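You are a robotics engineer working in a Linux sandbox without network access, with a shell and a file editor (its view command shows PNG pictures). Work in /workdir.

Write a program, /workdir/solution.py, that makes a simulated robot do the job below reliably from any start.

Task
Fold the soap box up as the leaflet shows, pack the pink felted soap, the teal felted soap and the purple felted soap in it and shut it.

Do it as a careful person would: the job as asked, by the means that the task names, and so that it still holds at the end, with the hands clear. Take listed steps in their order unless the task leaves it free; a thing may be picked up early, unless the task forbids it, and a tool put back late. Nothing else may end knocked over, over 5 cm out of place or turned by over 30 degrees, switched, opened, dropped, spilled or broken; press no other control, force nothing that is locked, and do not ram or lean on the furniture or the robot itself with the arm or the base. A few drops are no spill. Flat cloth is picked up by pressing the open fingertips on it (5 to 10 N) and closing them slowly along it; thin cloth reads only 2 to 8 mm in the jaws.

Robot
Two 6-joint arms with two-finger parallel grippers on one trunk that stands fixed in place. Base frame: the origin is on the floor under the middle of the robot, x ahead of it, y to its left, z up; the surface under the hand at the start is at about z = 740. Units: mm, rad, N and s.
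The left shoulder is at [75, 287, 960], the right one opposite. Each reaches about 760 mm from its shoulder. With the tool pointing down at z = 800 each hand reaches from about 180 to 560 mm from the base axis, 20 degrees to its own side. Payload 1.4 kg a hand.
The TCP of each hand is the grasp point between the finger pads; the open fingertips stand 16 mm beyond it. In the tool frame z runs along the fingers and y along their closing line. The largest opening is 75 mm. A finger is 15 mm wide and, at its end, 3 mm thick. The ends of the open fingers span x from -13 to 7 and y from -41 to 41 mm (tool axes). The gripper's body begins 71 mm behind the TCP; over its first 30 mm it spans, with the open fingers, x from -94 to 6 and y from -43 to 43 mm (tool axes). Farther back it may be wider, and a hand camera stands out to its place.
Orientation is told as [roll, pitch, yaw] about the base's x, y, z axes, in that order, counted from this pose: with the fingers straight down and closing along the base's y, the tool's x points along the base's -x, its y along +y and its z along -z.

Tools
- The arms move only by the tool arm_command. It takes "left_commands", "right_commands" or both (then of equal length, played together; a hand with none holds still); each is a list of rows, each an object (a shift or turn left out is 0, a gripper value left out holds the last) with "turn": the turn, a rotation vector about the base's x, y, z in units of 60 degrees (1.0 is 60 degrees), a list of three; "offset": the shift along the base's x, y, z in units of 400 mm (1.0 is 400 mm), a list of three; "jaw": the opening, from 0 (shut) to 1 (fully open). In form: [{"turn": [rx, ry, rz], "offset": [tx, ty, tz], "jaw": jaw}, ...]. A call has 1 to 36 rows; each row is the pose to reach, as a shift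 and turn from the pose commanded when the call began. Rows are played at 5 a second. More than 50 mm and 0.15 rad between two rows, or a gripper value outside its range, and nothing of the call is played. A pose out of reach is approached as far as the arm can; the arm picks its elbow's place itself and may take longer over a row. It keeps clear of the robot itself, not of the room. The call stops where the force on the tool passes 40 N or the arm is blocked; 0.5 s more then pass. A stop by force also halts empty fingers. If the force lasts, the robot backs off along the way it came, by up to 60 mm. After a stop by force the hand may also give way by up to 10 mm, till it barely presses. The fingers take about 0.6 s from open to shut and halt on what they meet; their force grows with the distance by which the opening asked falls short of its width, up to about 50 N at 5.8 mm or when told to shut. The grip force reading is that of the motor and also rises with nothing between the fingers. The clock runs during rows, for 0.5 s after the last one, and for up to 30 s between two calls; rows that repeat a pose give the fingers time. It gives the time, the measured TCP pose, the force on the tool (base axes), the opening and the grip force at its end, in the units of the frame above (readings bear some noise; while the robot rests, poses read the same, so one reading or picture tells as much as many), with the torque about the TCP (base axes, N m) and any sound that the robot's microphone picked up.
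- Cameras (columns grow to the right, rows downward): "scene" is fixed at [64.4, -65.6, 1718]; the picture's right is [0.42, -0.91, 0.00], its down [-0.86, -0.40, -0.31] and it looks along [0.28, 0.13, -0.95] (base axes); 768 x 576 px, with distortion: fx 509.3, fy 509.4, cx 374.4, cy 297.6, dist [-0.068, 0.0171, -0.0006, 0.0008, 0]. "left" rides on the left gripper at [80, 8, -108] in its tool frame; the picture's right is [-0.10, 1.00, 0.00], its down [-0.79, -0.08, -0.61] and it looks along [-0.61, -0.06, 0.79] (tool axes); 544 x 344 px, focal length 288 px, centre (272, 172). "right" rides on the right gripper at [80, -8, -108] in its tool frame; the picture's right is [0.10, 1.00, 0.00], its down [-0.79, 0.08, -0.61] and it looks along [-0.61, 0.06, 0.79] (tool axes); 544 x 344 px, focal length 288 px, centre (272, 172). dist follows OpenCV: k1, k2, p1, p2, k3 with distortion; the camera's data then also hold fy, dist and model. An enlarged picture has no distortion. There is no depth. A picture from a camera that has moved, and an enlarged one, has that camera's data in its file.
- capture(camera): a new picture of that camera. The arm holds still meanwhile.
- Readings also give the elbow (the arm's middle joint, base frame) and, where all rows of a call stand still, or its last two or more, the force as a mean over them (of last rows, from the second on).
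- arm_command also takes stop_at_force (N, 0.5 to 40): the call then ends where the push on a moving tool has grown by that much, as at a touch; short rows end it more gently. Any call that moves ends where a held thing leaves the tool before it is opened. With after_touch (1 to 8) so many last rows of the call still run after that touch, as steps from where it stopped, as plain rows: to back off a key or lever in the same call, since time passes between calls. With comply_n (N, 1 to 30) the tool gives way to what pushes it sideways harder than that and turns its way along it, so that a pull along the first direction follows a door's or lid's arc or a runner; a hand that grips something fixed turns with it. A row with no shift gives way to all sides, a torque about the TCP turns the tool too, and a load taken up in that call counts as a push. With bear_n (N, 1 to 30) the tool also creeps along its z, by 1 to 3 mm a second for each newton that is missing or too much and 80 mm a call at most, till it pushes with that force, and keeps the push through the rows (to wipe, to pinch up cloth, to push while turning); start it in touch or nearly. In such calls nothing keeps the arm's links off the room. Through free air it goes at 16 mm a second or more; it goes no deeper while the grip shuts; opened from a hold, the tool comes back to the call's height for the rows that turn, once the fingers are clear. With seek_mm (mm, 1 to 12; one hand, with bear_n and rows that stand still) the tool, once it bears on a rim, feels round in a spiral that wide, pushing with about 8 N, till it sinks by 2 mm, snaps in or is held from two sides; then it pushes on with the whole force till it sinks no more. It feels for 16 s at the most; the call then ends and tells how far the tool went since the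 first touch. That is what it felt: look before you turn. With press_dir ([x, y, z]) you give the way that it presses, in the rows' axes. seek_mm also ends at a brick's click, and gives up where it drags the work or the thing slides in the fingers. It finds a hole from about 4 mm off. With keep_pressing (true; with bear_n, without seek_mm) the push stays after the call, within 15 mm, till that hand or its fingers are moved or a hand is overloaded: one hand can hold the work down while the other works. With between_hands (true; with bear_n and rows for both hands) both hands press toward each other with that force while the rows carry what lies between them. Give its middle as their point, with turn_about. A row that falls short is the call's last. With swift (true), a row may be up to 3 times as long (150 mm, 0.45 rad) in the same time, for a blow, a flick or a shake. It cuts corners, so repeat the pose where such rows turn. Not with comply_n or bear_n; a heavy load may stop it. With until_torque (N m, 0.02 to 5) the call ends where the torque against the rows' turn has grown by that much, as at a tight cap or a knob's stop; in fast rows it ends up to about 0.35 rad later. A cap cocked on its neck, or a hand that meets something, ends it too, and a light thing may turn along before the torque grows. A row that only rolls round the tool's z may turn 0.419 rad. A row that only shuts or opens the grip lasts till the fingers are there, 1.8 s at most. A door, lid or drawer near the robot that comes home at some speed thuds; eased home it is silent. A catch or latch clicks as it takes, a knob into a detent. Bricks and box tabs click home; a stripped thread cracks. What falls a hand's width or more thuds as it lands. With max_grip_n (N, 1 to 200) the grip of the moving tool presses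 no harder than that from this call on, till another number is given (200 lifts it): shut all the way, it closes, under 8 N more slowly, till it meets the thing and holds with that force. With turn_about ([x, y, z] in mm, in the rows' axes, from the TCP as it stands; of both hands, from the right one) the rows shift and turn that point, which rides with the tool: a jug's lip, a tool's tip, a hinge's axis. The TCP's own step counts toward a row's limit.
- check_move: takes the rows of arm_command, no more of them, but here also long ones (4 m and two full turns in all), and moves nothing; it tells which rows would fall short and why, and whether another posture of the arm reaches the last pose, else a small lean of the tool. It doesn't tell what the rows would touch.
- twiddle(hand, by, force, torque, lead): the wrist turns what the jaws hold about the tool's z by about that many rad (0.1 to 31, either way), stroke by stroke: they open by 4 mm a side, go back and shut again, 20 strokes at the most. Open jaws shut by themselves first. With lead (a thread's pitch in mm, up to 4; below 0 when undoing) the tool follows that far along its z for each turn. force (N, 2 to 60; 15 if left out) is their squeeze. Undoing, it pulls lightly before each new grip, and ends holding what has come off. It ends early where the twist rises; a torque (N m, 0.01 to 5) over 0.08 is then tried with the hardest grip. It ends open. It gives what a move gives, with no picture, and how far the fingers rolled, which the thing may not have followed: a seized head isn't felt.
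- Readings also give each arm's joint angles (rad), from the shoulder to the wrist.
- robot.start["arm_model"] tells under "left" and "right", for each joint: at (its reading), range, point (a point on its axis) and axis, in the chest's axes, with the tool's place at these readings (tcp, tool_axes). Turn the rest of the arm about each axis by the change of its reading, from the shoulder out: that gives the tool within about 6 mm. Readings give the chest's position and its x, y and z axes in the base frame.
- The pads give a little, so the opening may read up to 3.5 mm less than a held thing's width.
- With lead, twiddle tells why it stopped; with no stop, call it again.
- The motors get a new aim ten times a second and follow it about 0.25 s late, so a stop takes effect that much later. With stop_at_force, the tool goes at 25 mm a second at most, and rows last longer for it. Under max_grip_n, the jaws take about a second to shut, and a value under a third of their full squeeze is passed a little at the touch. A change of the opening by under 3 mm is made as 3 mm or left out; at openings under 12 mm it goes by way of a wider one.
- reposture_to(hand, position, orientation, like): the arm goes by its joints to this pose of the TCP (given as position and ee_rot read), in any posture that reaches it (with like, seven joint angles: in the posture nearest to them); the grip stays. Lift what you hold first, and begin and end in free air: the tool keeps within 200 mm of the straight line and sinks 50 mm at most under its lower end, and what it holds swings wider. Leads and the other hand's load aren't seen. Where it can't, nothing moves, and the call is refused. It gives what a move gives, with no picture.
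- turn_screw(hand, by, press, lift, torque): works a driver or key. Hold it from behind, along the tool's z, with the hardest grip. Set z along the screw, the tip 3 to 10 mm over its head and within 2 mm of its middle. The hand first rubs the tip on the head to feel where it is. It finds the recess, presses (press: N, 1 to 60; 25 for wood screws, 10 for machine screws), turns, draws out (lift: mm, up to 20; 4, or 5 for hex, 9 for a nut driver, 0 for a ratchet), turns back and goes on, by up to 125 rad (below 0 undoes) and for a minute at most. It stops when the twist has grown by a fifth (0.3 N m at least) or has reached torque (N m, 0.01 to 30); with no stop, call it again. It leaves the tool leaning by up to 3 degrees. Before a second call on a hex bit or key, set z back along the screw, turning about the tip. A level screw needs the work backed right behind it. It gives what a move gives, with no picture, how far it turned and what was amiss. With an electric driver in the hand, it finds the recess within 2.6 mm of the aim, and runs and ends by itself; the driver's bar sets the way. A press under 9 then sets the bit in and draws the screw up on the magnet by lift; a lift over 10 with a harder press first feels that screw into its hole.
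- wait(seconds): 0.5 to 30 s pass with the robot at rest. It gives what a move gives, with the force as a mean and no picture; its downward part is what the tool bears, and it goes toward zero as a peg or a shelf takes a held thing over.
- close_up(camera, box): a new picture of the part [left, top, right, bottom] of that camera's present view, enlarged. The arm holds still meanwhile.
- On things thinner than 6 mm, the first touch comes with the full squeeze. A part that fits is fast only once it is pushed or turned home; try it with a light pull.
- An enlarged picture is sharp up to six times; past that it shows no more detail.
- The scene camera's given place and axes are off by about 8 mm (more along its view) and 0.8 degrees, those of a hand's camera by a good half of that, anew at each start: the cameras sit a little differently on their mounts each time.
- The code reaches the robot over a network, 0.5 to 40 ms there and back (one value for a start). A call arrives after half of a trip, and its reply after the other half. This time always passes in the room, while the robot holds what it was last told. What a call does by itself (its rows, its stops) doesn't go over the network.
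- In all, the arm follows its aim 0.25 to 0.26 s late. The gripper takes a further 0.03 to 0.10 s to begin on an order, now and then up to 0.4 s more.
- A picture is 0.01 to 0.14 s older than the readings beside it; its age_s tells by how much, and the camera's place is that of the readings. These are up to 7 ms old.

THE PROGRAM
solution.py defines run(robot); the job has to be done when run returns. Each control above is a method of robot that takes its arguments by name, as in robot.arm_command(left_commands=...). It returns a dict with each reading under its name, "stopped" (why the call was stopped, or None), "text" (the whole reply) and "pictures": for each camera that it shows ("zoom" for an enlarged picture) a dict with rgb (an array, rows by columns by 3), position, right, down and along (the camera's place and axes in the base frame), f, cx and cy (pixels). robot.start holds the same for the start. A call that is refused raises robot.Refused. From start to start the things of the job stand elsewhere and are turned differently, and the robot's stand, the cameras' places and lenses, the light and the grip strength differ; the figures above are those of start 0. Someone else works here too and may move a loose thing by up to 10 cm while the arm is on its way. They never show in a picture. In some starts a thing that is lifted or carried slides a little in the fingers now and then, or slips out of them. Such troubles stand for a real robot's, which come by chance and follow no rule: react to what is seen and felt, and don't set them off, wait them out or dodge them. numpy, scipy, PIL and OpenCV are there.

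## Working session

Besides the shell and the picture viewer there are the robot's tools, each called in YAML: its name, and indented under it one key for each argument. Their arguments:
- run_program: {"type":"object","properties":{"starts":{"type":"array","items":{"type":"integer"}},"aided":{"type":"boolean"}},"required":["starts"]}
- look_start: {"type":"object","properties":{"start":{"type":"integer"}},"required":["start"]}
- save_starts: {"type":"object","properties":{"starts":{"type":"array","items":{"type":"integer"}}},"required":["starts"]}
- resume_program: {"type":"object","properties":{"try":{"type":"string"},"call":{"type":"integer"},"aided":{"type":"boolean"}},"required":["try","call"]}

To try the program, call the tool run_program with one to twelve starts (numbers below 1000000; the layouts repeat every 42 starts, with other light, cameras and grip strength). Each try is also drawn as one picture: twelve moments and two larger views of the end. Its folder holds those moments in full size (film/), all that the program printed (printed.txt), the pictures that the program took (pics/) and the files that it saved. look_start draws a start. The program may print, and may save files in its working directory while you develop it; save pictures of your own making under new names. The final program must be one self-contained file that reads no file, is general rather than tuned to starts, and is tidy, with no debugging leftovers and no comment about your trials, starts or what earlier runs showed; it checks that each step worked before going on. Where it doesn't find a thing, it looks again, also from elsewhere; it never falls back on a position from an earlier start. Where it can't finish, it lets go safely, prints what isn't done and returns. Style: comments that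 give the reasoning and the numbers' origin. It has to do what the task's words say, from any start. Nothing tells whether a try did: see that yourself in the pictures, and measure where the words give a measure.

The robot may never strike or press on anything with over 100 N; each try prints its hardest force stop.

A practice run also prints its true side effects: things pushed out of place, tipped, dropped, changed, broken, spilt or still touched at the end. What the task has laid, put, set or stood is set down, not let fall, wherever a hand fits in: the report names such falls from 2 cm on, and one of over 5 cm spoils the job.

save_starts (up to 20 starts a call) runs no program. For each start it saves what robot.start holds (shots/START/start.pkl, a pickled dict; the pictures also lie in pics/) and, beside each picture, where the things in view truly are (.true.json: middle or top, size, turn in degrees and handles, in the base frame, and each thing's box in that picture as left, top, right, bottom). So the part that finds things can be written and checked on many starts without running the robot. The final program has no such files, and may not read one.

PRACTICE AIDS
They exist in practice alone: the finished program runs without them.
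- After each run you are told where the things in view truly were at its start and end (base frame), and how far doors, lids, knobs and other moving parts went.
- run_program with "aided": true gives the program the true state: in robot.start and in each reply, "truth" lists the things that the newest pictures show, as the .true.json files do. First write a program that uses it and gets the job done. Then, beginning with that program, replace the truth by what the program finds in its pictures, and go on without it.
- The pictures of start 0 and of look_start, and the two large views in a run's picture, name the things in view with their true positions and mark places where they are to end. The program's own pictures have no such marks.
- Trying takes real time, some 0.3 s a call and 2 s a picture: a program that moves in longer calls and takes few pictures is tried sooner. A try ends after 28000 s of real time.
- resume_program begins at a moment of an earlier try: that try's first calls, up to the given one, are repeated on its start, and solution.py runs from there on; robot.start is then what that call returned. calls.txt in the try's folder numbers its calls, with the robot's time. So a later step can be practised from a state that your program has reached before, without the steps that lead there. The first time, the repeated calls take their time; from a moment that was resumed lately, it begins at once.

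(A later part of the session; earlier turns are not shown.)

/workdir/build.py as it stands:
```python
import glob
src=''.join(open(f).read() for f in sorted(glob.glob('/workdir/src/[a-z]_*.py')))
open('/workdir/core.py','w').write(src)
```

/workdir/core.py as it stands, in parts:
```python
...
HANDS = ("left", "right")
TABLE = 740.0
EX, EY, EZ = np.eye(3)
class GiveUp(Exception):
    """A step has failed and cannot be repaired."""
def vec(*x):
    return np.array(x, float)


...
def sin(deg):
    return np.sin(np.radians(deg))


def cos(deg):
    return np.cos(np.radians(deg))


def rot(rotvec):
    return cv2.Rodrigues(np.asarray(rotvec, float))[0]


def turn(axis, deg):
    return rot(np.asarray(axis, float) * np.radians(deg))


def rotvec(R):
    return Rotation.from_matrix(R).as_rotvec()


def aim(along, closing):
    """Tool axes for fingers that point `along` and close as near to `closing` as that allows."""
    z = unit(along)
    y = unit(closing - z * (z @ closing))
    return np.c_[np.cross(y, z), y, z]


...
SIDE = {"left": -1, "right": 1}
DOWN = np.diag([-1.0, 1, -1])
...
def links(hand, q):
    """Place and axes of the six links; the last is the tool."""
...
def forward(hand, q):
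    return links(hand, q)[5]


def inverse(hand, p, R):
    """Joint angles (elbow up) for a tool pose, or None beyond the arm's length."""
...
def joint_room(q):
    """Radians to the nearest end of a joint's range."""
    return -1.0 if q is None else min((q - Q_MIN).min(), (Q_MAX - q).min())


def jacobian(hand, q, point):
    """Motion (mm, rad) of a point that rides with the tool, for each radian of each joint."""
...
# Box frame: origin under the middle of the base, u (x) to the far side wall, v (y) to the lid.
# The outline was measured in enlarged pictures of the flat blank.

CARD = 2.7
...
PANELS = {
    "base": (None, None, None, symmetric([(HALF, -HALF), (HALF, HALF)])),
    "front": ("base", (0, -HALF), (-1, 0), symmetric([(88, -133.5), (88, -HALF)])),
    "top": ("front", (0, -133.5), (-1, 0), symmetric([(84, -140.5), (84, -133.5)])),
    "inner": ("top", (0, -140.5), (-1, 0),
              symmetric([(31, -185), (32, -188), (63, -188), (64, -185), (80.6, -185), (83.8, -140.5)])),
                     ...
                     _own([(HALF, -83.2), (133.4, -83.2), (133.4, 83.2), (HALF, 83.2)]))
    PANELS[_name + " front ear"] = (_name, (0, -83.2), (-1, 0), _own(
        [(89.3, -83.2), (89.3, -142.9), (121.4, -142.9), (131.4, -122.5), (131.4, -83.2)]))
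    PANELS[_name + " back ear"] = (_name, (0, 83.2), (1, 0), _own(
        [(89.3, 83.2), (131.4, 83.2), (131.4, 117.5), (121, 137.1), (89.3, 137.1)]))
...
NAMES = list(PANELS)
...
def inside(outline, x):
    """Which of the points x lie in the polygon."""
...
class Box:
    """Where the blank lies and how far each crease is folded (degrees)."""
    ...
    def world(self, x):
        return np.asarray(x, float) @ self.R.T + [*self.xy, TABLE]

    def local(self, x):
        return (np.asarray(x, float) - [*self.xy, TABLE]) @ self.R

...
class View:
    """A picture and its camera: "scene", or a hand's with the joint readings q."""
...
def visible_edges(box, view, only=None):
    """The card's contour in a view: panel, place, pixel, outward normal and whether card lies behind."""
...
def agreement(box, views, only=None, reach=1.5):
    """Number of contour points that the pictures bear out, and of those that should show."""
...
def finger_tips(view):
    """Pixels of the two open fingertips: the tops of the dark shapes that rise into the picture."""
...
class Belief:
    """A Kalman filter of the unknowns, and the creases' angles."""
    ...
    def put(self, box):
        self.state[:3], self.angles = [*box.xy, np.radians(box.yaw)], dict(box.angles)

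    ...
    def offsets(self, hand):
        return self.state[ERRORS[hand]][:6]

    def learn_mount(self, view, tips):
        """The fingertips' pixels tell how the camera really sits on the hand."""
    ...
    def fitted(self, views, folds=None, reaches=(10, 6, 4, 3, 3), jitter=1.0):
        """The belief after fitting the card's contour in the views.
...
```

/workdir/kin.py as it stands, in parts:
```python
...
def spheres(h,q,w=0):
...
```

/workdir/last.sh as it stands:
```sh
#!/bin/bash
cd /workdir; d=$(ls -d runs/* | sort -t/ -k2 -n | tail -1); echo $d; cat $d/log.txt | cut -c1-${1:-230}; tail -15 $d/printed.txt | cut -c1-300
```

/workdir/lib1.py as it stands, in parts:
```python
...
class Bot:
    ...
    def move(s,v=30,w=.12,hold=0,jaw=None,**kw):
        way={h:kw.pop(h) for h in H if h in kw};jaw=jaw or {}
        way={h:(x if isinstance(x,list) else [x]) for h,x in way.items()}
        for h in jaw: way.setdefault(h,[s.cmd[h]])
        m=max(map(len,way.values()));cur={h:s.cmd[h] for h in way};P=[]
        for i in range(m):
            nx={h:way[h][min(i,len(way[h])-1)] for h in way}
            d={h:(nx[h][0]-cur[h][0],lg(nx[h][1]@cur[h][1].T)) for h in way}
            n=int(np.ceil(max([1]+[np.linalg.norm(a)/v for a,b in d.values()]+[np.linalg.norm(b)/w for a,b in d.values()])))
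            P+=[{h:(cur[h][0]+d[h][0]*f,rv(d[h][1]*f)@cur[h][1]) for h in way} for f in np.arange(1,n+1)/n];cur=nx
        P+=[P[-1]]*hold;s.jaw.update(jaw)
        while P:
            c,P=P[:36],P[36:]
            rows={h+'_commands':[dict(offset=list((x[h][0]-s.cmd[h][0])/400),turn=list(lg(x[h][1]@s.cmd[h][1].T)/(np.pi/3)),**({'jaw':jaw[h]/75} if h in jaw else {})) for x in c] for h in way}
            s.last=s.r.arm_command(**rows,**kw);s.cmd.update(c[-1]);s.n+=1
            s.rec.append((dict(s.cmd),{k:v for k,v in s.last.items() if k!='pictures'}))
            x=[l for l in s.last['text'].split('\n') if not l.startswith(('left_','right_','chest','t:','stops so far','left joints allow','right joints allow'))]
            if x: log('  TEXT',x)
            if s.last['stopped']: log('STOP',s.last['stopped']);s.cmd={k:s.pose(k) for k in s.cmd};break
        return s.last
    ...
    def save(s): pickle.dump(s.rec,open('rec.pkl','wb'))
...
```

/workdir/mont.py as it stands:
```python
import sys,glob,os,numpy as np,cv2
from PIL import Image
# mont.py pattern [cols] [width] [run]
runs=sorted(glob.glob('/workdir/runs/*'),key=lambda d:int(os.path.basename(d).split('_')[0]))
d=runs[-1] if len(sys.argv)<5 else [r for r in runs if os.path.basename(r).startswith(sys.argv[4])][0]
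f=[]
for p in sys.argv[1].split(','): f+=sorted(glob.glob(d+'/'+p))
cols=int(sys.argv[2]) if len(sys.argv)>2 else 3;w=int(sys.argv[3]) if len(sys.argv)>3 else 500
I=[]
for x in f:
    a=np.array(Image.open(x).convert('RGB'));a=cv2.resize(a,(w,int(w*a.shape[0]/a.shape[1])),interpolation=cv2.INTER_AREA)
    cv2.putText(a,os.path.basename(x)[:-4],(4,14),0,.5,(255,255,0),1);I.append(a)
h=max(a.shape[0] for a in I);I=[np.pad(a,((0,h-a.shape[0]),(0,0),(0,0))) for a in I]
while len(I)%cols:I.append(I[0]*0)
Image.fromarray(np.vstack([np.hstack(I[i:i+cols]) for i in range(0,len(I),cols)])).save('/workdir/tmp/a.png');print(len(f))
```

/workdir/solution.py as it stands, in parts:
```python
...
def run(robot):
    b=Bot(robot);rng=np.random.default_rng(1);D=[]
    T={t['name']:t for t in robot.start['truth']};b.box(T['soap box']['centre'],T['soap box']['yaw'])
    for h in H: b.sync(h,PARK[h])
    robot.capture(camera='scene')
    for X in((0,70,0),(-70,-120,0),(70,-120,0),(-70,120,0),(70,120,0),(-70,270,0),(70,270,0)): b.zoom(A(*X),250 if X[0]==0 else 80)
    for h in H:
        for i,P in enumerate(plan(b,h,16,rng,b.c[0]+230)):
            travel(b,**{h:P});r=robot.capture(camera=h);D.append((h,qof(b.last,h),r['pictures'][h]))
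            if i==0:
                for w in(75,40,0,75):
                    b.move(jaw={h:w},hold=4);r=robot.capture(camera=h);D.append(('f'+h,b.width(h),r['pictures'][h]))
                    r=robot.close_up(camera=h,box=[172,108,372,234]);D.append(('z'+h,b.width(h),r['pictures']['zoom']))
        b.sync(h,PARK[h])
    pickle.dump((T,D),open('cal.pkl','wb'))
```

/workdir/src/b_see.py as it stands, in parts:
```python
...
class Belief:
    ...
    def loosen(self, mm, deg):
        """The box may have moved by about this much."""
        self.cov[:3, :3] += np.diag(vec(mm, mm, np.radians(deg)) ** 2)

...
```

```bash
cd /workdir; cat > src/c_move.py <<'E'


# ---------------------------------------------------------------- moving

# N m per radian by which a joint falls short of its command, and the degrees that friction eats.
STIFFNESS = vec(76, 76, 76, 9, 9, 9)
FRICTION = np.radians([0.25, 0.6, 0.5, 0.3, 0.25, 0.25])
TIP = 16.0
PARKED = {h: inverse(h, vec(200, -480 * SIDE[h], 1000), turn(EZ, -60 * SIDE[h]) @ DOWN) for h in HANDS}


def beads(a, b, radius, count):
    return [[*(vec(*a) + (vec(*b) - a) * f), radius] for f in np.linspace(0, 1, count)]


def arm_spheres(hand, q, opening=75):
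    """Spheres (x, y, z, radius) that fill an arm; the last eight are the fingers."""
    y = opening / 2
    tool = beads([-20, 0, -115], [80, -8 * SIDE[hand], -108], 10, 6)
    tool += [[90, -8 * SIDE[hand], -120, 22], [-80, 0, -110, 20]]
    for x in (-12, -44, -78):
        tool += beads([x, -28, -82], [x, 28, -82], 21, 3) + beads([x, -y - 10, -62], [x, y + 10, -62], 19, 2)
    for k in (-1, 1):
        tool += [[-3, k * (y + 1), 8, 8], [-5, k * (y + 3), -10, 11], [-8, k * (y + 6), -32, 15],
                 [-32, k * (y + 6), -35, 16]]
    shapes = [beads([0, 0, 0], [0, 0, 264], 42, 6),
              beads([0, 0, 0], [50, 0, 60], 48, 2) + beads([60, 0, 60], [215, 0, 60], 36, 5),
              beads([0, 0, 0], [35, 0, 0], 44, 2) + beads([62, 0, -40], [80, 0, -76], 42, 2),
              beads([0, 0, 0], [0, 0, -60], 38, 3), tool]
    return np.vstack([np.c_[np.array(s)[:, :3] @ R.T + p, np.array(s)[:, 3]]
                      for s, (p, R) in zip(shapes, links(hand, q)[1:])])


def gap(a, b):
    """Least distance between two sets of spheres."""
    return (np.linalg.norm(a[:, None, :3] - b[None, :, :3], axis=2) - a[:, None, 3] - b[None, :, 3]).min()


def panel_grid(name):
    corners = np.array(PANELS[name][3], float)
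    axes = [np.linspace(lo + 0.5, hi - 0.5, int((hi - lo) / 14) + 2) for lo, hi in zip(corners.min(0), corners.max(0))]
    grid = np.array(list(itertools.product(*axes)))
    grid = np.vstack([grid[inside(corners, grid)], corners])
    return np.c_[grid, np.full(len(grid), CARD / 2)]


PANEL_GRIDS = {name: panel_grid(name) for name in NAMES}


def card_spheres(box, names=NAMES):
    """The raised parts of the card, as small spheres."""
    placed = box.placed()
    x = np.vstack([PANEL_GRIDS[n] @ placed[n][0].T + placed[n][1] for n in names] + [[0, 0, 2 * TABLE]])
    x = x[x[:, 2] > TABLE + 6]
    return np.c_[x, np.full(len(x), 2.0)]


class Pose:
    """The tool point `at` lies at x, with tool axes R, and pushes with `force`; all in the base frame."""

    def __init__(self, x, R, at=(0, 0, TIP), force=(0, 0, 0)):
        self.x, self.R, self.at, self.force = vec(*x), R, vec(*at), vec(*force)

    def shifted(self, by, force=(0, 0, 0)):
        return Pose(self.x + by, self.R, self.at, force)

    def toward(self, other, f):
        start = self.x + self.R @ (other.at - self.at)
        return Pose(start + (other.x - start) * f, rot(rotvec(other.R @ self.R.T) * f) @ self.R, other.at,
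                    self.force + (other.force - self.force) * f)

    def joints(self, hand):
        return inverse(hand, self.x - self.R @ self.at, self.R)

    def command(self, hand):
        """The joints are springs: aiming past the pose by torque over stiffness gives the force."""
        q = self.joints(hand)
        if q is None:
            raise GiveUp("a pose is out of reach")
        return q + jacobian(hand, q, self.x)[:3].T @ self.force / 1000 / STIFFNESS


class Rig:
    """The robot, moved in true places: the belief's joint offsets are taken out of every command."""

    def __init__(self, robot):
        self.robot, self.reading, self.belief = robot, robot.start, Belief()
        self.fixtures = np.array([[2000.0, 0, 0, 1]])
        self.jaw = {h: self.opening(h) for h in HANDS}
        self.sent, self.aimed, self.lead, self.goal = {}, {}, {}, {}
        self.resume()

    def resume(self):
        """After a stop both hands are commanded to where they are."""
        for h in HANDS:
            self.sent[h] = forward(h, self.read_joints(h))
            self.aimed[h], self.lead[h], self.goal[h] = self.joints(h), np.zeros(6), self.pose(h)

    def read_joints(self, hand):
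        return np.array(self.reading[hand + "_joint angles"])[[0, 1, 3, 4, 5, 6]]

    def joints(self, hand):
        return self.read_joints(hand) + self.belief.offsets(hand)

    def pose(self, hand, at=(0, 0, TIP)):
        p, R = forward(hand, self.joints(hand))
        return Pose(p + R @ at, R, at)

    def opening(self, hand):
        return self.reading[hand + "_gripper_width"]

    def look(self, camera):
        picture = self.robot.capture(camera=camera)["pictures"][camera]
        return View(picture, camera, None if camera == "scene" else self.read_joints(camera))

    def play(self, paths, jaws=None, **options):
        """Plays rows of true joint angles; False if a force stopped them."""
        poses = {}
        for h, path in paths.items():
            poses[h] = []
            for q in path:
                # A joint stays behind by its friction, so the command leads by that much.
                self.lead[h] = self.lead[h] + np.clip(2 * (q - self.aimed[h]), np.minimum(-FRICTION - self.lead[h], 0),
                                                      np.maximum(FRICTION - self.lead[h], 0))
                self.aimed[h] = q
                poses[h].append(forward(h, q + self.lead[h] - self.belief.offsets(h)))
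        for i in range(0, max(map(len, poses.values())), 36):
            rows = {}
            for h, path in poses.items():
                p0, R0 = self.sent[h]
                rows[h + "_commands"] = [
                    {"offset": ((p - p0) / 400).tolist(), "turn": (rotvec(R @ R0.T) / (np.pi / 3)).tolist()}
                    | ({"jaw": jaws[h][i + k] / 75} if jaws and h in jaws else {})
                    for k, (p, R) in enumerate(path[i:i + 36])]
                self.sent[h] = path[i:i + 36][-1]
            self.reading = self.robot.arm_command(**rows, **options)
            if self.reading["stopped"]:
                self.resume()
                return False
        return True

    def move(self, hand, *poses, speed=12, rate=4, jaw=None, **options):
        """Straight moves through the poses, at most `speed` mm and `rate` degrees a row."""
        path = []
        for pose in poses:
            start = self.goal[hand]
            (p0, R0), (p1, R1) = forward(hand, start.command(hand)), forward(hand, pose.command(hand))
            turned = np.degrees(np.linalg.norm(rotvec(R1 @ R0.T)))
            count = int(max(np.linalg.norm(p1 - p0) / speed, turned / rate)) + 1
            path += [start.toward(pose, (k + 1) / count).command(hand) for k in range(count)]
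            self.goal[hand] = pose
        jaws = None
        if jaw is not None:
            jaws, self.jaw[hand] = {hand: np.linspace(self.jaw[hand], jaw, len(path) + 1)[1:]}, jaw
        return self.play({hand: path}, jaws, **options)

    def grip(self, hand, opening, force=200, rows=4):
        self.jaw[hand] = opening
        self.play({hand: [self.aimed[hand]] * rows}, {hand: [opening] * rows}, max_grip_n=force)
        return self.opening(hand)

    def settle(self, hand, within=0.8):
        """In free air: adds to the command what the joints have fallen short by."""
        goal = self.goal[hand]
        for _ in range(4):
            if np.linalg.norm(self.pose(hand, goal.at).x - goal.x) < within:
                return
            short = self.aimed[hand] - self.joints(hand)
            self.lead[hand] = np.clip(self.lead[hand] + short, -3 * FRICTION, 3 * FRICTION)
            self.play({hand: [self.aimed[hand]]})

    def clearance(self, hand, q, obstacles, opening=75):
        """Distance of an arm from the table, the robot's trunk and the obstacles."""
        s = arm_spheres(hand, q, opening)
        low = s[13:][s[13:, 2] - s[13:, 3] < 900]
        trunk = (low[:, 0] - low[:, 3]).min() - 130 if len(low) else 100
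        return min((s[:, 2] - s[:, 3]).min() - TABLE, trunk, gap(s, obstacles))

    def obstacles(self, hand, names=NAMES):
        other = HANDS[hand == "left"]
        arm = arm_spheres(other, self.joints(other), self.opening(other)) + [0, 0, 0, 12]
        return np.vstack([self.fixtures, card_spheres(self.belief.box, names), arm])

    def travel(self, hand, target):
        """Goes by the joints to a pose or joint angles, round whatever is in the way."""
        start = self.joints(hand)
        end = target.joints(hand) if isinstance(target, Pose) else target
        if joint_room(end) < 0:
            raise GiveUp("a pose is out of reach")
        obstacles = self.obstacles(hand)
        opening = max(self.opening(hand), 30)
        ends = [self.clearance(hand, q, obstacles, opening) for q in (start, end)]

        def free(a, b):
            for q in np.linspace(a, b, int(abs(b - a).max() / 0.05) + 2)[1:-1]:
                # 20 mm of room, less only close to an end that has less.
                need = min(20, *(room - 3 + 50 * abs(q - e).max() for room, e in zip(ends, (start, end))))
                if self.clearance(hand, q, obstacles, opening) < need:
                    return False
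            return True

        def raised(q, by):
            p, R = forward(hand, q)
            return inverse(hand, p + by, R)

        def routes():
            yield []
            for height in (40, 90, 150):
                yield [raised(start, EZ * height), raised(end, EZ * height)]
            dice = np.random.default_rng(0)
            for k in range(300):
                up = [raised(q, EZ * dice.uniform(10, 120) - forward(hand, q)[1][:, 2] * dice.uniform(0, 60))
                      for q in (start, end)]
                middle = PARKED[hand] if k % 8 == 0 else (start + end) / 2 + dice.normal(0, 0.35, 6) - [0, 0.3, 0, 0, 0, 0]
                yield [up[0], middle, up[1]]

        for route in routes():
            stops = [start, *route, end]
            if min(map(joint_room, stops[1:])) >= 0 and all(map(free, stops, stops[1:])):
                break
        else:
            raise GiveUp("no free way for the " + hand + " arm")
        path = []
        for a, b in zip([self.aimed[hand], *route], stops[1:]):
            # Rows of 40 mm and 0.11 rad at the most, inside the controller's 50 mm and 0.15 rad.
            fine = [forward(hand, q) for q in np.linspace(a, b, 11)]
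            longest = max(max(np.linalg.norm(p1 - p0) / 40, np.linalg.norm(rotvec(R1 @ R0.T)) / 0.11)
                          for (p0, R0), (p1, R1) in zip(fine, fine[1:]))
            path += list(np.linspace(a, b, int(10 * longest) + 2)[1:])
        self.goal[hand] = target if isinstance(target, Pose) else Pose(*forward(hand, end), at=(0, 0, 0))
        if not self.play({hand: path + [end]}):
            raise GiveUp("the " + hand + " arm met something on its way")

    def begin(self):
        """Parks both arms by absolute moves, so that the commanded poses are known exactly."""
        for h in HANDS:
            p, R = forward(h, PARKED[h])
            self.reading = self.robot.reposture_to(
                hand=h, position=p.tolist(), orientation=Rotation.from_matrix(R @ DOWN).as_euler("xyz").tolist())
        self.resume()
        self.sent = {h: forward(h, PARKED[h]) for h in HANDS}
E
cat > dev.py <<'E'
from core import *
import core,pickle
np.set_printoptions(precision=1,suppress=True,linewidth=200)
from card import NAMES as _N
TN={'soap box '+v:k.replace('F',' front ear').replace('B',' back ear').replace('W',' wing') for k,v in _N.items()}
LOG=None
def log(*a):
    global LOG
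    if LOG is None: LOG=open('log.txt','w')
    print(*[round(x,1) if isinstance(x,float) else x for x in a],file=LOG,flush=True)
class Spy:
    """logs odd texts, counts calls, keeps truth"""
    def __init__(s,r,n=0): s._r=r;s.n=n;s.start=r.start;s.T={};s.Refused=r.Refused;s.note(r.start)
    def note(s,d):
        s.new={t['name']:t for t in d.get('truth',[])};s.T.update(s.new)
    def __getattr__(s,k):
        def f(**kw):
            d=getattr(s._r,k)(**kw);s.n+=1
            if k in('capture','close_up'): s.note(d)
            else:
                x=[l[:260] for l in d['text'].split('\n') if not l.startswith(('left_','right_','chest','t:','stops so far','left joints allow','right joints allow'))]
                if x and k=='arm_command': log('  TEXT',s.n,x)
            return d
        return f
def truth(rig,tag='',cam='scene'):
    if cam: v=rig.look(cam)
    T=rig.robot.new;b=T.get('soap box',{})
    a={TN[k]:t['now'] for k,t in T.items() if k in TN}
    log(rig.robot.n,tag,b.get('centre'),b.get('yaw'),b.get('tilt'),{k:x for k,x in a.items() if abs(x)>.9})
    return a
def keep(rig,name):
    d={k:v for k,v in rig.__dict__.items() if k!='robot'};d['reading']={k:v for k,v in rig.reading.items() if k!='pictures'}
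    pickle.dump((d,rig.robot.n),open(name+'.pkl','wb'));log('KEEP',name,'call',rig.robot.n)
def restore(robot,path):
    d,n=pickle.load(open('/workdir/runs/'+path+'.pkl','rb'));rig=Rig.__new__(Rig);rig.__dict__.update(d);rig.robot=Spy(robot,n);return rig
def overlay(box,view,name,s=2):
    im=cv2.resize(view.rgb.astype(np.uint8),None,fx=s,fy=s,interpolation=cv2.INTER_CUBIC)
    _,_,px,_,backed=visible_edges(box,view)
    for p,b in zip(px,backed): cv2.circle(im,tuple(int(round(x)) for x in (p+.5)*s-.5),1,(0,80,255) if b else (255,0,0),-1)
    cv2.imwrite(name+'.png',im[...,::-1])
def boot(robot):
    rig=Rig(Spy(robot));T=rig.robot.T['soap box'];rig.begin();rig.belief.put(Box(T['centre'][:2],T['yaw']))
    rig.fixtures=np.array([[T['centre'][0]+260,y,z,20] for y in range(-100,500,30) for z in range(750,1050,30)],float)
    return rig
def calibrate(rig,h,n=3):
    box=rig.belief.box;rng=np.random.default_rng(2);ob=rig.obstacles(h);C=[]
    for i in range(600):
        el=rng.uniform(0,40);az=rng.uniform(0,360);ro=rng.uniform(0,360)
        R=aim([sin(el)*cos(az),sin(el)*sin(az),-cos(el)],vec(cos(ro),sin(ro),0));a=R@[-.61,0,.79]
        if a[2]>-.75: continue
        P=Pose(box.world([0,0,0])-a*300,R,at=(80,0,-108));q=P.joints(h)
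        if joint_room(q)>.15 and rig.clearance(h,q,ob)>40: C.append((q,P))
    C.sort(key=lambda c:c[0][5]*SIDE[h]);C=[C[int(f*(len(C)-1))] for f in np.linspace(.03,.97,n)]
    for i,(q,P) in enumerate(C):
        rig.travel(h,P);log('err',np.degrees(rig.aimed[h]-rig.joints(h)).round(2).tolist(),np.degrees(rig.lead[h]).round(2).tolist());v=rig.look(h)
        if i==0: rig.belief.learn_mount(v,finger_tips(v))
        rig.belief=rig.belief.fitted([v],reaches=(24,16,10,6,4,3,3));log(h,np.round(agreement(rig.belief.box,[v])),np.degrees(rig.belief.offsets(h)),rig.belief.box.xy)
E
cat > e10.py <<'E'
import sys;sys.path.insert(0,'/workdir')
from dev import *
def run(robot):
    rig=boot(robot);h='left'
    for k in ('right','left'):
        calibrate(rig,k)
        if k=='right': rig.travel(k,PARKED[k])
    keep(rig,'cal')
    s=1
    def P(u,z,t,at,F=(0,0,0),v=0):
        b=rig.belief.box
        return Pose(b.world([s*u,v,z]),b.R@turn(EY,s*t)@turn(EZ,-90)@DOWN,at,b.R@F)
    loc=lambda at:rig.belief.box.local(rig.pose(h,at).x)
    I=lambda w:(0,-s*w/2,TIP)
    rig.travel(h,P(63,25,2,I(75)));rig.settle(h);log('hover',loc(I(75)))
    v=rig.look(h);rig.belief=rig.belief.fitted([v]);log('hover',loc(I(75)),agreement(rig.belief.box,[v]))
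    rig.move(h,P(63,8,2.5,I(75)),speed=5);rig.settle(h);log('low',loc(I(75)),loc(I(-75)))
    rig.move(h,P(63,2.7,3,I(75),(0,0,-5)),P(63,2.7,3.5,I(75),(0,0,-25)),speed=5);log('press',loc(I(75)),loc(I(-75)))
    w=rig.grip(h,30,15,8);log('w',w,rig.reading['left_gripper_force'],loc(I(w)));truth(rig,'',h)
    for t in(-4,-10,-18,-26,-34,-42):
        rig.move(h,P(63,2.7,t,I(w),(0,0,-25)),rate=1.2,speed=4);w=rig.opening(h);log(t,'w',w,rig.reading['left_gripper_force'],loc(I(w)),loc(I(-w)));truth(rig,'',h)
    keep(rig,'rolled')
    rig.move(h,P(63,2.7,t,I(w),(0,0,-3)),rate=1.2,speed=4);truth(rig,'unpress',h)
    rig.move(h,P(63,20,t,I(75)),jaw=75,speed=3);truth(rig,'open',h)
    rig.move(h,P(50,70,t,I(75)));truth(rig,'up',h)
    rig.robot.wait(seconds=10);truth(rig,'10s',h);keep(rig,'up')
E
python3 build.py; cp e10.py solution.py
```

```text
(no output)
```

run_program:
  starts: [25]
  aided: true

```text
start 25: the program ran to its end; ended at 97 s after 49 calls; force stops 0; side effects: none; picture: runs/019_start25/film.png
truly, at the start (base frame, mm): soap box middle [388.0, 188.0, 741.0], turned -5.0 degrees; pink felted soap middle [485.0, -131.0, 755.0], turned -97.0 degrees; soap box inside top [388.0, 190.0, 743.0], turned -5.0 degrees; teal felted soap middle [569.0, -140.0, 755.0], turned -97.0 degrees; purple felted soap middle [654.0, -150.0, 755.0], turned -97.0 degrees; soap box left front ear middle [268.0, 87.0, 741.0], turned to -0.0 degrees (shut 90.0, open 0.0); soap box left side middle [278.0, 199.0, 741.0], turned to 0.0 degrees (shut 90.0, open 0.0); soap box front wall middle [377.0, 79.0, 741.0], turned to -0.0 degrees (shut 90.0, open 0.0); soap box wall top middle [375.0, 52.0, 741.0], turned to -0.0 degrees (shut 90.0,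 open 0.0); soap box inner wall middle [372.0, 26.0, 741.0], turned to 0.0 degrees (shut 90.0, open 0.0); soap box left back ear middle [289.0, 308.0, 741.0], turned to 0.0 degrees (shut 90.0, open 0.0); soap box right front ear middle [487.0, 66.0, 741.0], turned to -0.0 degrees (shut 90.0, open 0.0); soap box back wall middle [398.0, 298.0, 741.0], turned to -0.0 degrees (shut 90.0, open 0.0); soap box right side middle [497.0, 178.0, 741.0], turned to 0.0 degrees (shut 90.0, open 0.0); soap box right back ear middle [508.0, 287.0, 741.0], turned to 0.0 degrees (shut 90.0, open 0.0); soap box left lid wing middle [309.0, 415.0, 741.0], turned to 0.0 degrees (shut 90.0, open 0.0)
truly, at the end (base frame, mm): soap box middle [379.0, 191.0, 742.0], turned -6.0 degrees; pink felted soap middle [485.0, -131.0, 755.0], turned -97.0 degrees; soap box inside top [379.0, 192.0, 743.0], turned -6.0 degrees; teal felted soap middle [569.0, -140.0, 755.0], turned -97.0 degrees; purple felted soap middle [654.0, -150.0, 755.0], turned -97.0 degrees; soap box right side middle [488.0, 179.0, 746.0], turned to 12.0 degrees (shut 90.0, open 0.0); soap box right back ear middle [499.0, 288.0, 746.0], turned to 0.0 degrees (shut 90.0, open 0.0); soap box right front ear middle [476.0, 67.0, 746.0], turned to 0.0 degrees (shut 90.0, open 0.0); soap box back wall middle [391.0, 300.0, 742.0], turned to 0.0 degrees (shut 90.0, open 0.0); soap box front wall middle [367.0, 81.0, 742.0], turned to 0.0 degrees (shut 90.0, open 0.0); soap box wall top middle [364.0, 54.0, 742.0], turned to -0.0 degrees (shut 90.0, open 0.0); soap box inner wall middle [362.0, 28.0, 742.0], turned to -0.0 degrees (shut 90.0, open 0.0); soap box left side middle [269.0, 202.0, 742.0], turned to 0.0 degrees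 (shut 90.0, open 0.0); soap box left front ear middle [258.0, 91.0, 742.0], turned to 0.0 degrees (shut 90.0, open 0.0); soap box right lid wing middle [502.0, 397.0, 742.0], turned to 0.0 degrees (shut 90.0, open 0.0); soap box lid middle [402.0, 405.0, 742.0], turned to -0.0 degrees (shut 90.0, open 0.0)
truly, parts that move: soap box left front ear turns from 90 (shut) to 0 (open) degrees: -0 at the start, -0 to -0 on the way, 0 at the end; soap box left side turns from 90 (shut) to 0 (open) degrees: 0 at the start, 0 to 0 on the way, 0 at the end; soap box front wall turns from 90 (shut) to 0 (open) degrees: -0 at the start, -0 to -0 on the way, 0 at the end; soap box wall top turns from 90 (shut) to 0 (open) degrees: -0 at the start, -0 to -0 on the way, -0 at the end; soap box inner wall turns from 90 (shut) to 0 (open) degrees: 0 at the start, 0 to 0 on the way, -0 at the end; soap box left back ear turns from 90 (shut) to 0 (open) degrees: 0 at the start, 0 to 0 on the way, 0 at the end; soap box right front ear turns from 90 (shut) to 0 (open) degrees: -0 at the start, -0 to -0 on the way, 0 at the end; soap box back wall turns from 90 (shut) to 0 (open) degrees: -0 at the start, -0 to -0 on the way, 0 at the end
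```

```bash
cd /workdir; ./last.sh
```

```text
runs/019_start25
err [-0.11, 0.08, 0.11, -0.05, 0.41, 0.07] [0.25, 0.6, -0.5, -0.3, 0.25, -0.25]
right [425. 633.] [ 0.3  0.1 -0.  -0.5 -0.2 -0.6] [389.5 187.9]
err [-0.29, 0.2, 0.19, -0.08, 0.06, 0.01] [0.25, 0.6, -0.5, 0.3, 0.25, 0.25]
right [334. 565.] [ 0.1  0.1  0.2 -1.4 -0.6 -1.6] [390.1 189.8]
err [0.08, -0.11, -0.81, 0.55, -0.24, 0.11] [-0.25, -0.6, 0.5, -0.3, -0.25, 0.25]
right [308. 500.] [ 0.1  0.1  0.4 -1.9 -0.2 -2.4] [391.6 190.4]
err [-0.26, 0.2, -0.45, 0.02, -0.11, 0.08] [0.25, 0.6, 0.5, -0.3, -0.25, 0.25]
left [171. 442.] [-0.5 -0.1 -0.3 -0.3  0.2  1.4] [392.6 189.5]
err [0.18, -0.05, 0.1, -0.18, -0.12, 0.11] [-0.25, 0.6, -0.5, 0.3, 0.25, -0.25]
left [277. 492.] [-0.6 -0.4  0.5 -1.2 -0.4  1.4] [391.  190.3]
err [0.04, 0.43, -0.36, 0.04, 0.13, 0.1] [0.25, -0.6, 0.5, -0.3, 0.25, -0.25]
left [172. 452.] [-0.6 -0.2  0.3 -1.1 -0.3  1. ] [392.3 190. ]
KEEP cal call 16
hover [59.6  0.8 19.9]
hover [59.2  1.2 19.6] (np.float64(151.08986013829707), np.float64(259.2))
low [63.4  0.1  8. ] [138.3   0.1   4.6]
press [67.6 -3.  -0.4] [142.6  -3.   -3.4]
w 64.0 15.6 [72.5 -2.7 -0.6]
28  [392.0, 188.0, 741.0] -5.0 0 {}
-4 w 63.6 12.9 [68.9 -4.3 -0.4] [132.2  -4.5   5.1]
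30  [392.0, 188.0, 741.0] -5.0 0 {'far': 11.2}
-10 w 62.8 15.7 [67.7 -4.7 -0.9] [129.4  -4.9  11.1]
32  [392.0, 188.0, 741.0] -5.0 0 {'far': 19.7}
-18 w 61.6 9.1 [66.  -3.9 -1.4] [124.5  -3.9  17.9]
34  [391.0, 188.0, 741.0] -5.0 0 {'far': 30.0}
-26 w 35.2 0.0 [70.1 -3.9 -1.6] [102.   -3.7  13.3]
36  [391.0, 188.0, 741.0] -5.0 0 {'far': 12.0}
-34 w 28.8 0.1 [68.6 -4.2 -1.9] [92.6 -3.9 14. ]
38  [391.0, 188.0, 741.0] -5.0 0 {'far': 12.0}
-42 w 28.5 0.0 [64.9 -4.5 -5. ] [86.5 -4.2 13.6]
40  [389.0, 188.0, 741.0] -5.0 0 {'far': 12.0}
KEEP rolled call 40
43 unpress [383.0, 189.0, 741.0] -6.0 0 {'far': 12.0}
45 open [379.0, 191.0, 742.0] -6.0 0 {'far': 12.0}
47 up [379.0, 191.0, 742.0] -6.0 0 {'far': 12.0}
49 10s [379.0, 191.0, 742.0] -6.0 0 {'far': 12.0}
KEEP up call 49
```

```bash
cd /workdir; cat > e11.py <<'E'
import sys;sys.path.insert(0,'/workdir')
from dev import *
def run(robot):
    rig=restore(robot,'019_start25/up');h='left';s=1
    def P(u,z,t,at,F=(0,0,0),v=0):
        b=rig.belief.box
        return Pose(b.world([s*u,v,z]),b.R@turn(EY,s*t)@turn(EZ,-90)@DOWN,at,b.R@F)
    loc=lambda at:rig.belief.box.local(rig.pose(h,at).x)
    I=lambda w:(0,-s*w/2,TIP)
    rig.belief.angles['far']=12.;rig.belief.put(Box([382,192],-6,rig.belief.angles))
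    def see(tag,guess):
        rig.belief.angles['far']=guess
        rig.belief.loosen(5,1.5);v=rig.look(h);rig.belief=rig.belief.fitted([v],{'far':10},reaches=(20,14,10,6,4,3,3));overlay(rig.belief.box,v,tag)
        truth(rig,tag,None);log('   seen',rig.belief.box.xy,rig.belief.box.yaw,rig.belief.angles['far'],np.round(agreement(rig.belief.box,[v])))
    a=12
    for c,ts in enumerate(((-6,-14,-22,-30),(-8,-16,-24,-32))):
        rig.move(h,P(55,70,0,I(75)));see(f'o{c}',a);a=rig.belief.angles['far']
        u=min(86.5+47*cos(a)+8-75,70)+6
        rig.move(h,P(u,8,0,I(75)),speed=8);rig.settle(h);log('low',loc(I(75)),loc(I(-75)))
        rig.move(h,P(u,2.7,0,I(75),(0,0,-5)),P(u,2.7,0,I(75),(0,0,-20)),speed=5);log('press',loc(I(75)),loc(I(-75)))
        w=rig.grip(h,0,15,8);log('w',w,rig.reading['left_gripper_force'],loc(I(w)));truth(rig,'',h);u=loc(I(w))[0]-3
        for t in ts:
            rig.move(h,P(u,2.7,t,I(w),(0,0,-20)),rate=1.2,speed=4);w=rig.opening(h);log(t,'w',w,rig.reading['left_gripper_force'],loc(I(w)),loc(I(-w)));truth(rig,'',h)
        rig.move(h,P(u,2.7,t,I(w),(0,0,-3)),speed=8);rig.jaw[h]=w
        rig.move(h,P(u-3,8,t,I(75)),jaw=75,speed=3);truth(rig,'open',h)
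        rig.move(h,P(u-20,60,t/2,I(75)));a=truth(rig,'up',h).get('far',40);keep(rig,f'up{c}')
E
cp e11.py solution.py
```

```text
(no output)
```

resume_program:
  try: "019_start25"
  call: 49
  aided: true

```text
start 25: the program ran to its end; ended at 165 s after 46 calls; force stops 0; side effects: none; picture: runs/020_start25/film.png
truly, at the start (base frame, mm): soap box middle [388.0, 188.0, 741.0], turned -5.0 degrees; pink felted soap middle [485.0, -131.0, 755.0], turned -97.0 degrees; soap box inside top [388.0, 190.0, 743.0], turned -5.0 degrees; teal felted soap middle [569.0, -140.0, 755.0], turned -97.0 degrees; purple felted soap middle [654.0, -150.0, 755.0], turned -97.0 degrees; soap box left front ear middle [268.0, 87.0, 741.0], turned to -0.0 degrees (shut 90.0, open 0.0); soap box left side middle [278.0, 199.0, 741.0], turned to 0.0 degrees (shut 90.0, open 0.0); soap box front wall middle [377.0, 79.0, 741.0], turned to -0.0 degrees (shut 90.0, open 0.0); soap box wall top middle [375.0, 52.0, 741.0], turned to -0.0 degrees (shut 90.0, open 0.0); soap box inner wall middle [372.0, 26.0, 741.0], turned to 0.0 degrees (shut 90.0, open 0.0); soap box left back ear middle [289.0, 308.0, 741.0], turned to 0.0 degrees (shut 90.0, open 0.0); soap box right front ear middle [487.0, 66.0, 741.0], turned to -0.0 degrees (shut 90.0, open 0.0); soap box back wall middle [398.0, 298.0, 741.0], turned to -0.0 degrees (shut 90.0, open 0.0); soap box right side middle [497.0, 178.0, 741.0], turned to 0.0 degrees (shut 90.0, open 0.0); soap box right back ear middle [508.0, 287.0, 741.0], turned to 0.0 degrees (shut 90.0, open 0.0); soap box left lid wing middle [309.0, 415.0, 741.0], turned to 0.0 degrees (shut 90.0, open 0.0)
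truly, at the end (base frame, mm): soap box middle [350.0, 195.0, 742.0], turned -9.0 degrees; pink felted soap middle [485.0, -131.0, 755.0], turned -97.0 degrees; soap box inside top [351.0, 196.0, 743.0], turned -9.0 degrees; teal felted soap middle [569.0, -140.0, 755.0], turned -97.0 degrees; purple felted soap middle [654.0, -150.0, 755.0], turned -97.0 degrees; soap box right side middle [456.0, 178.0, 754.0], turned to 31.4 degrees (shut 90.0, open 0.0); soap box right back ear middle [473.0, 286.0, 754.0], turned to 0.0 degrees (shut 90.0, open 0.0); soap box right front ear middle [438.0, 67.0, 754.0], turned to -0.0 degrees (shut 90.0, open 0.0); soap box back wall middle [367.0, 303.0, 742.0], turned to 0.0 degrees (shut 90.0, open 0.0); soap box front wall middle [333.0, 86.0, 742.0], turned to 0.1 degrees (shut 90.0, open 0.0); soap box wall top middle [329.0, 59.0, 742.0], turned to -0.0 degrees (shut 90.0, open 0.0); soap box inner wall middle [325.0, 33.0, 742.0], turned to -0.0 degrees (shut 90.0, open 0.0); soap box left side middle [242.0, 212.0, 742.0], turned to 0.0 degrees (shut 90.0, open 0.0); soap box right lid wing middle [483.0, 395.0, 742.0], turned to 0.0 degrees (shut 90.0, open 0.0); soap box left back ear middle [259.0, 320.0, 742.0], turned to 0.0 degrees (shut 90.0, open 0.0); soap box lid middle [384.0, 407.0, 742.0], turned to -0.0 degrees (shut 90.0, open 0.0)
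truly, parts that move: soap box left front ear turns from 90 (shut) to 0 (open) degrees: -0 at the start, -0 to -0 on the way, 0 at the end; soap box left side turns from 90 (shut) to 0 (open) degrees: 0 at the start, 0 to 0 on the way, 0 at the end; soap box front wall turns from 90 (shut) to 0 (open) degrees: -0 at the start, -0 to 0.1 on the way, 0.1 at the end; soap box wall top turns from 90 (shut) to 0 (open) degrees: -0 at the start, -0 to -0 on the way, -0 at the end; soap box inner wall turns from 90 (shut) to 0 (open) degrees: 0 at the start, 0 to 0 on the way, -0 at the end; soap box left back ear turns from 90 (shut) to 0 (open) degrees: 0 at the start, 0 to 0 on the way, 0 at the end; soap box right front ear turns from 90 (shut) to 0 (open) degrees: -0 at the start, -0 to -0 on the way, -0 at the end; soap box back wall turns from 90 (shut) to 0 (open) degrees: -0 at the start, -0 to -0 on the way, 0 at the end
```

```bash
cd /workdir; ./last.sh;  python3 mont.py 'o*.png,pics/*_left.png' 4 440
```

```text
runs/020_start25
51 o0 [379.0, 191.0, 742.0] -6.0 0 {'far': 12.0}
   seen [383.7 191.6] -5.6 11.4 [131. 265.]
low [69.7  0.2  5.9] [144.7   0.3   5.6]
press [68.2 -1.9  0.1] [143.2  -1.9  -0.7]
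w 61.3 14.5 [70.8 -1.6  0.4]
59  [379.0, 190.0, 741.0] -6.0 0 {'far': 12.1}
-6 w 60.4 10.0 [69.6 -3.4  0.9] [129.6  -3.4   7.4]
61  [379.0, 190.0, 741.0] -6.0 0 {'far': 23.0}
-14 w 46.9 1.6 [78.  -3.9  1.7] [123.3  -3.6  13.9]
63  [375.0, 191.0, 741.0] -7.0 0 {'far': 28.7}
-22 w 43.5 13.1 [75.3 -3.8 -0.7] [115.4  -3.5  16.3]
65  [373.0, 191.0, 741.0] -7.0 0 {'far': 35.5}
-30 w 42.8 9.0 [73.7 -4.  -0.5] [110.6  -3.7  21.3]
67  [372.0, 191.0, 741.0] -7.0 0 {'far': 43.3}
70 open [366.0, 192.0, 742.0] -8.0 0 {'far': 20.4}
72 up [366.0, 192.0, 742.0] -8.0 0 {'far': 20.4}
KEEP up0 call 72
74 o1 [366.0, 192.0, 742.0] -8.0 0 {'far': 20.4}
   seen [371.3 193.5] -7.1 20.0 [131. 259.]
low [70.2 -0.8  7.5] [145.2  -0.9   7.6]
press [66.9 -1.9  0.2] [141.9  -2.   -0.3]
w 59.8 10.7 [69.8 -0.8  0.3]
82  [366.0, 192.0, 741.0] -7.0 0 {'far': 20.5}
-8 w 42.1 11.2 [80.5 -4.5  0.8] [122.   -4.3   7.8]
84  [362.0, 193.0, 741.0] -8.0 0 {'far': 32.9}
-16 w 41.9 9.5 [76.4 -3.6 -0.1] [116.3  -3.5  12.7]
86  [362.0, 193.0, 741.0] -8.0 0 {'far': 41.9}
-24 w 41.1 13.4 [75.4 -3.8 -0.5] [112.5  -3.6  17.1]
88  [362.0, 193.0, 741.0] -8.0 0 {'far': 50.1}
-32 w 40.0 15.4 [70.3 -4.  -0.1] [104.2  -3.6  21.2]
90  [357.0, 193.0, 741.0] -8.0 0 {'far': 57.3}
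93 open [350.0, 195.0, 742.0] -9.0 0 {'far': 31.4}
95 up [350.0, 195.0, 742.0] -9.0 0 {'far': 31.4}
KEEP up1 call 95
19
```

View /workdir/tmp/a.png

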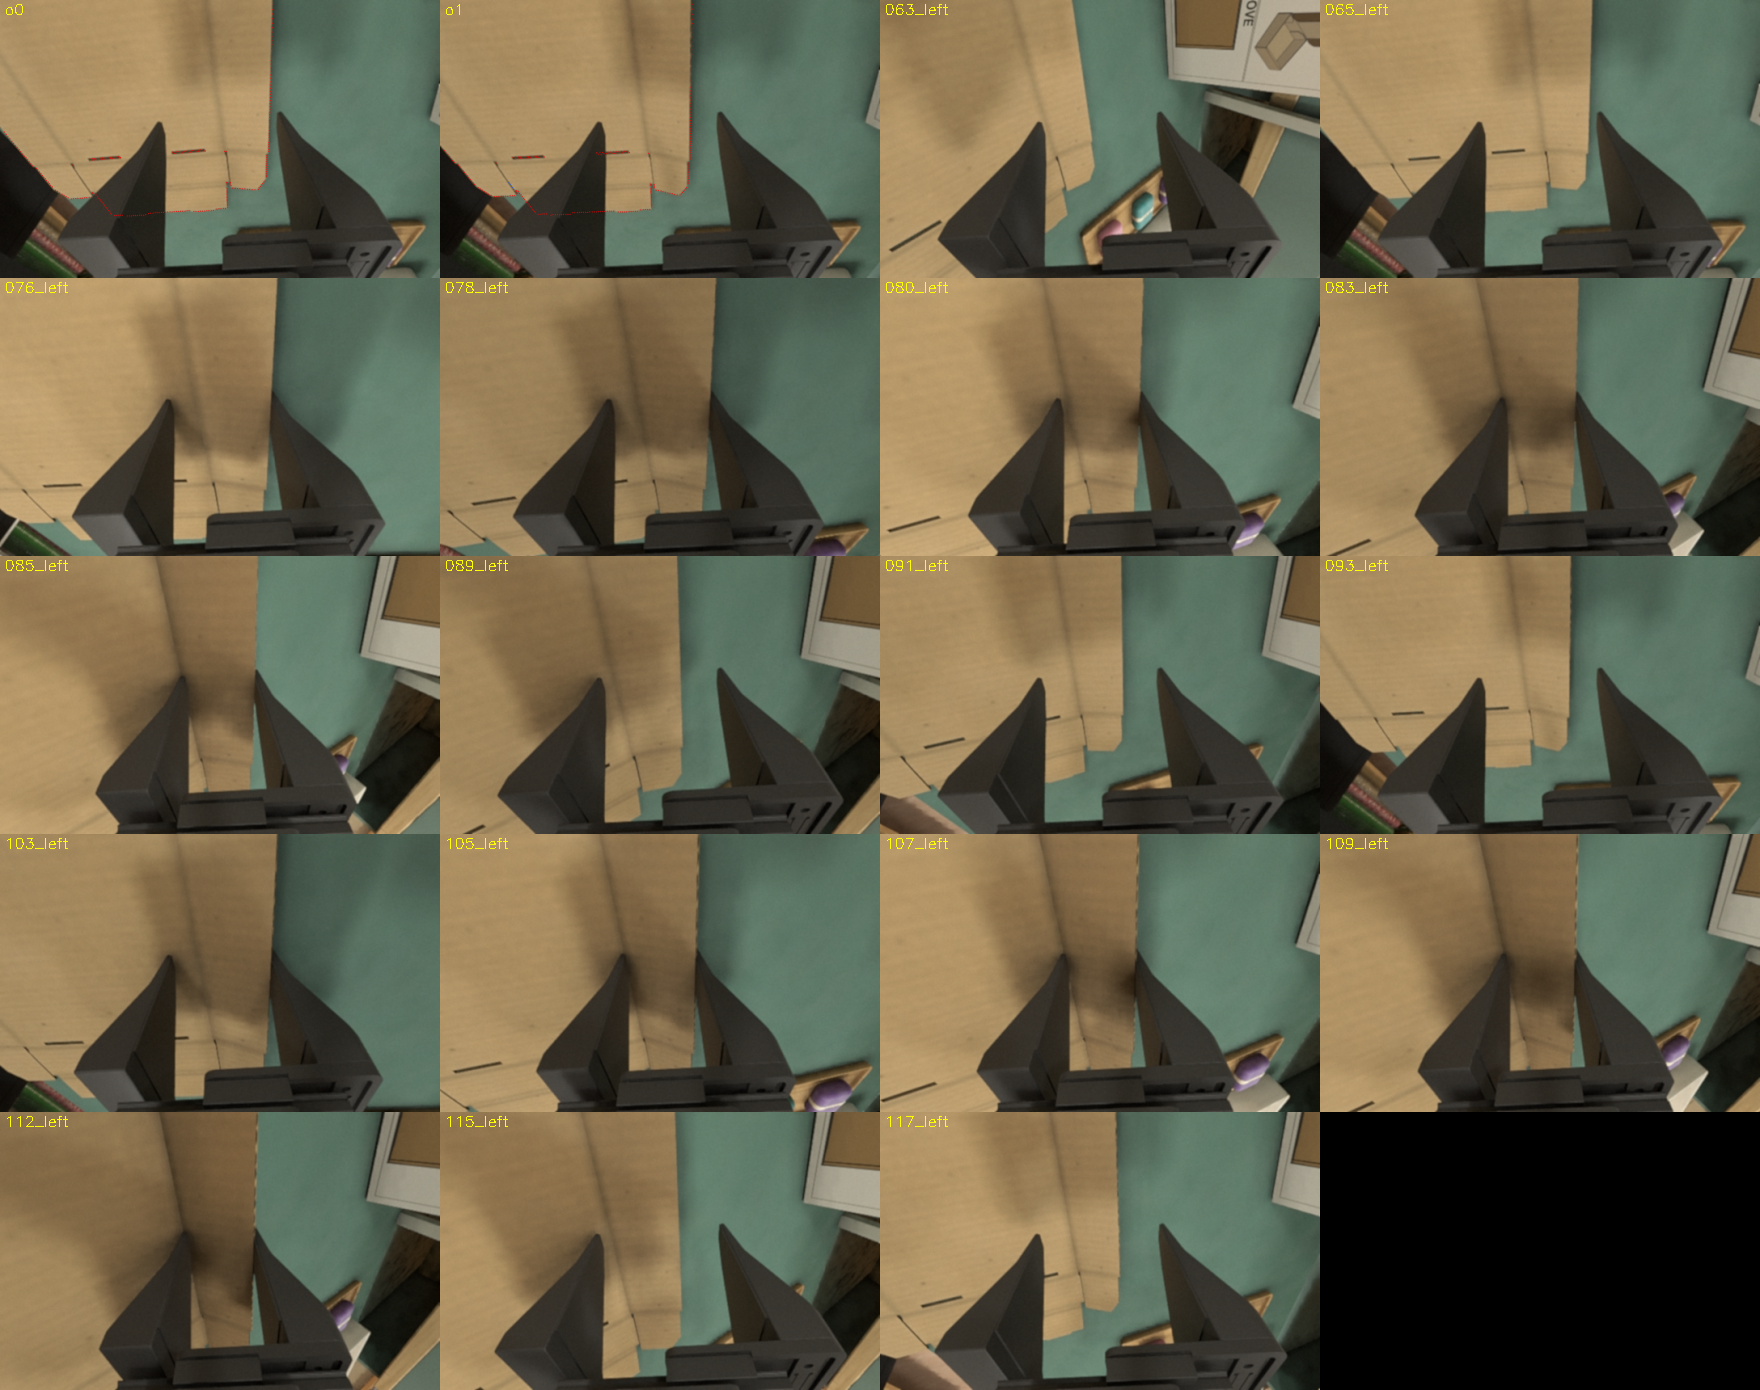

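```bash
cd /workdir
python3 - <<'E'
from PIL import Image
a=[Image.open(f'/workdir/runs/004_start11/pics/00{i}_zoom.png').convert('RGB') for i in (2,3,4,5)]
im=Image.new('RGB',(1536,1152))
for i,x in enumerate(a): im.paste(x,(768*(i%2),576*(i//2)))
im.save('/workdir/tmp/a.png')
E
```

```text
(no output)
```

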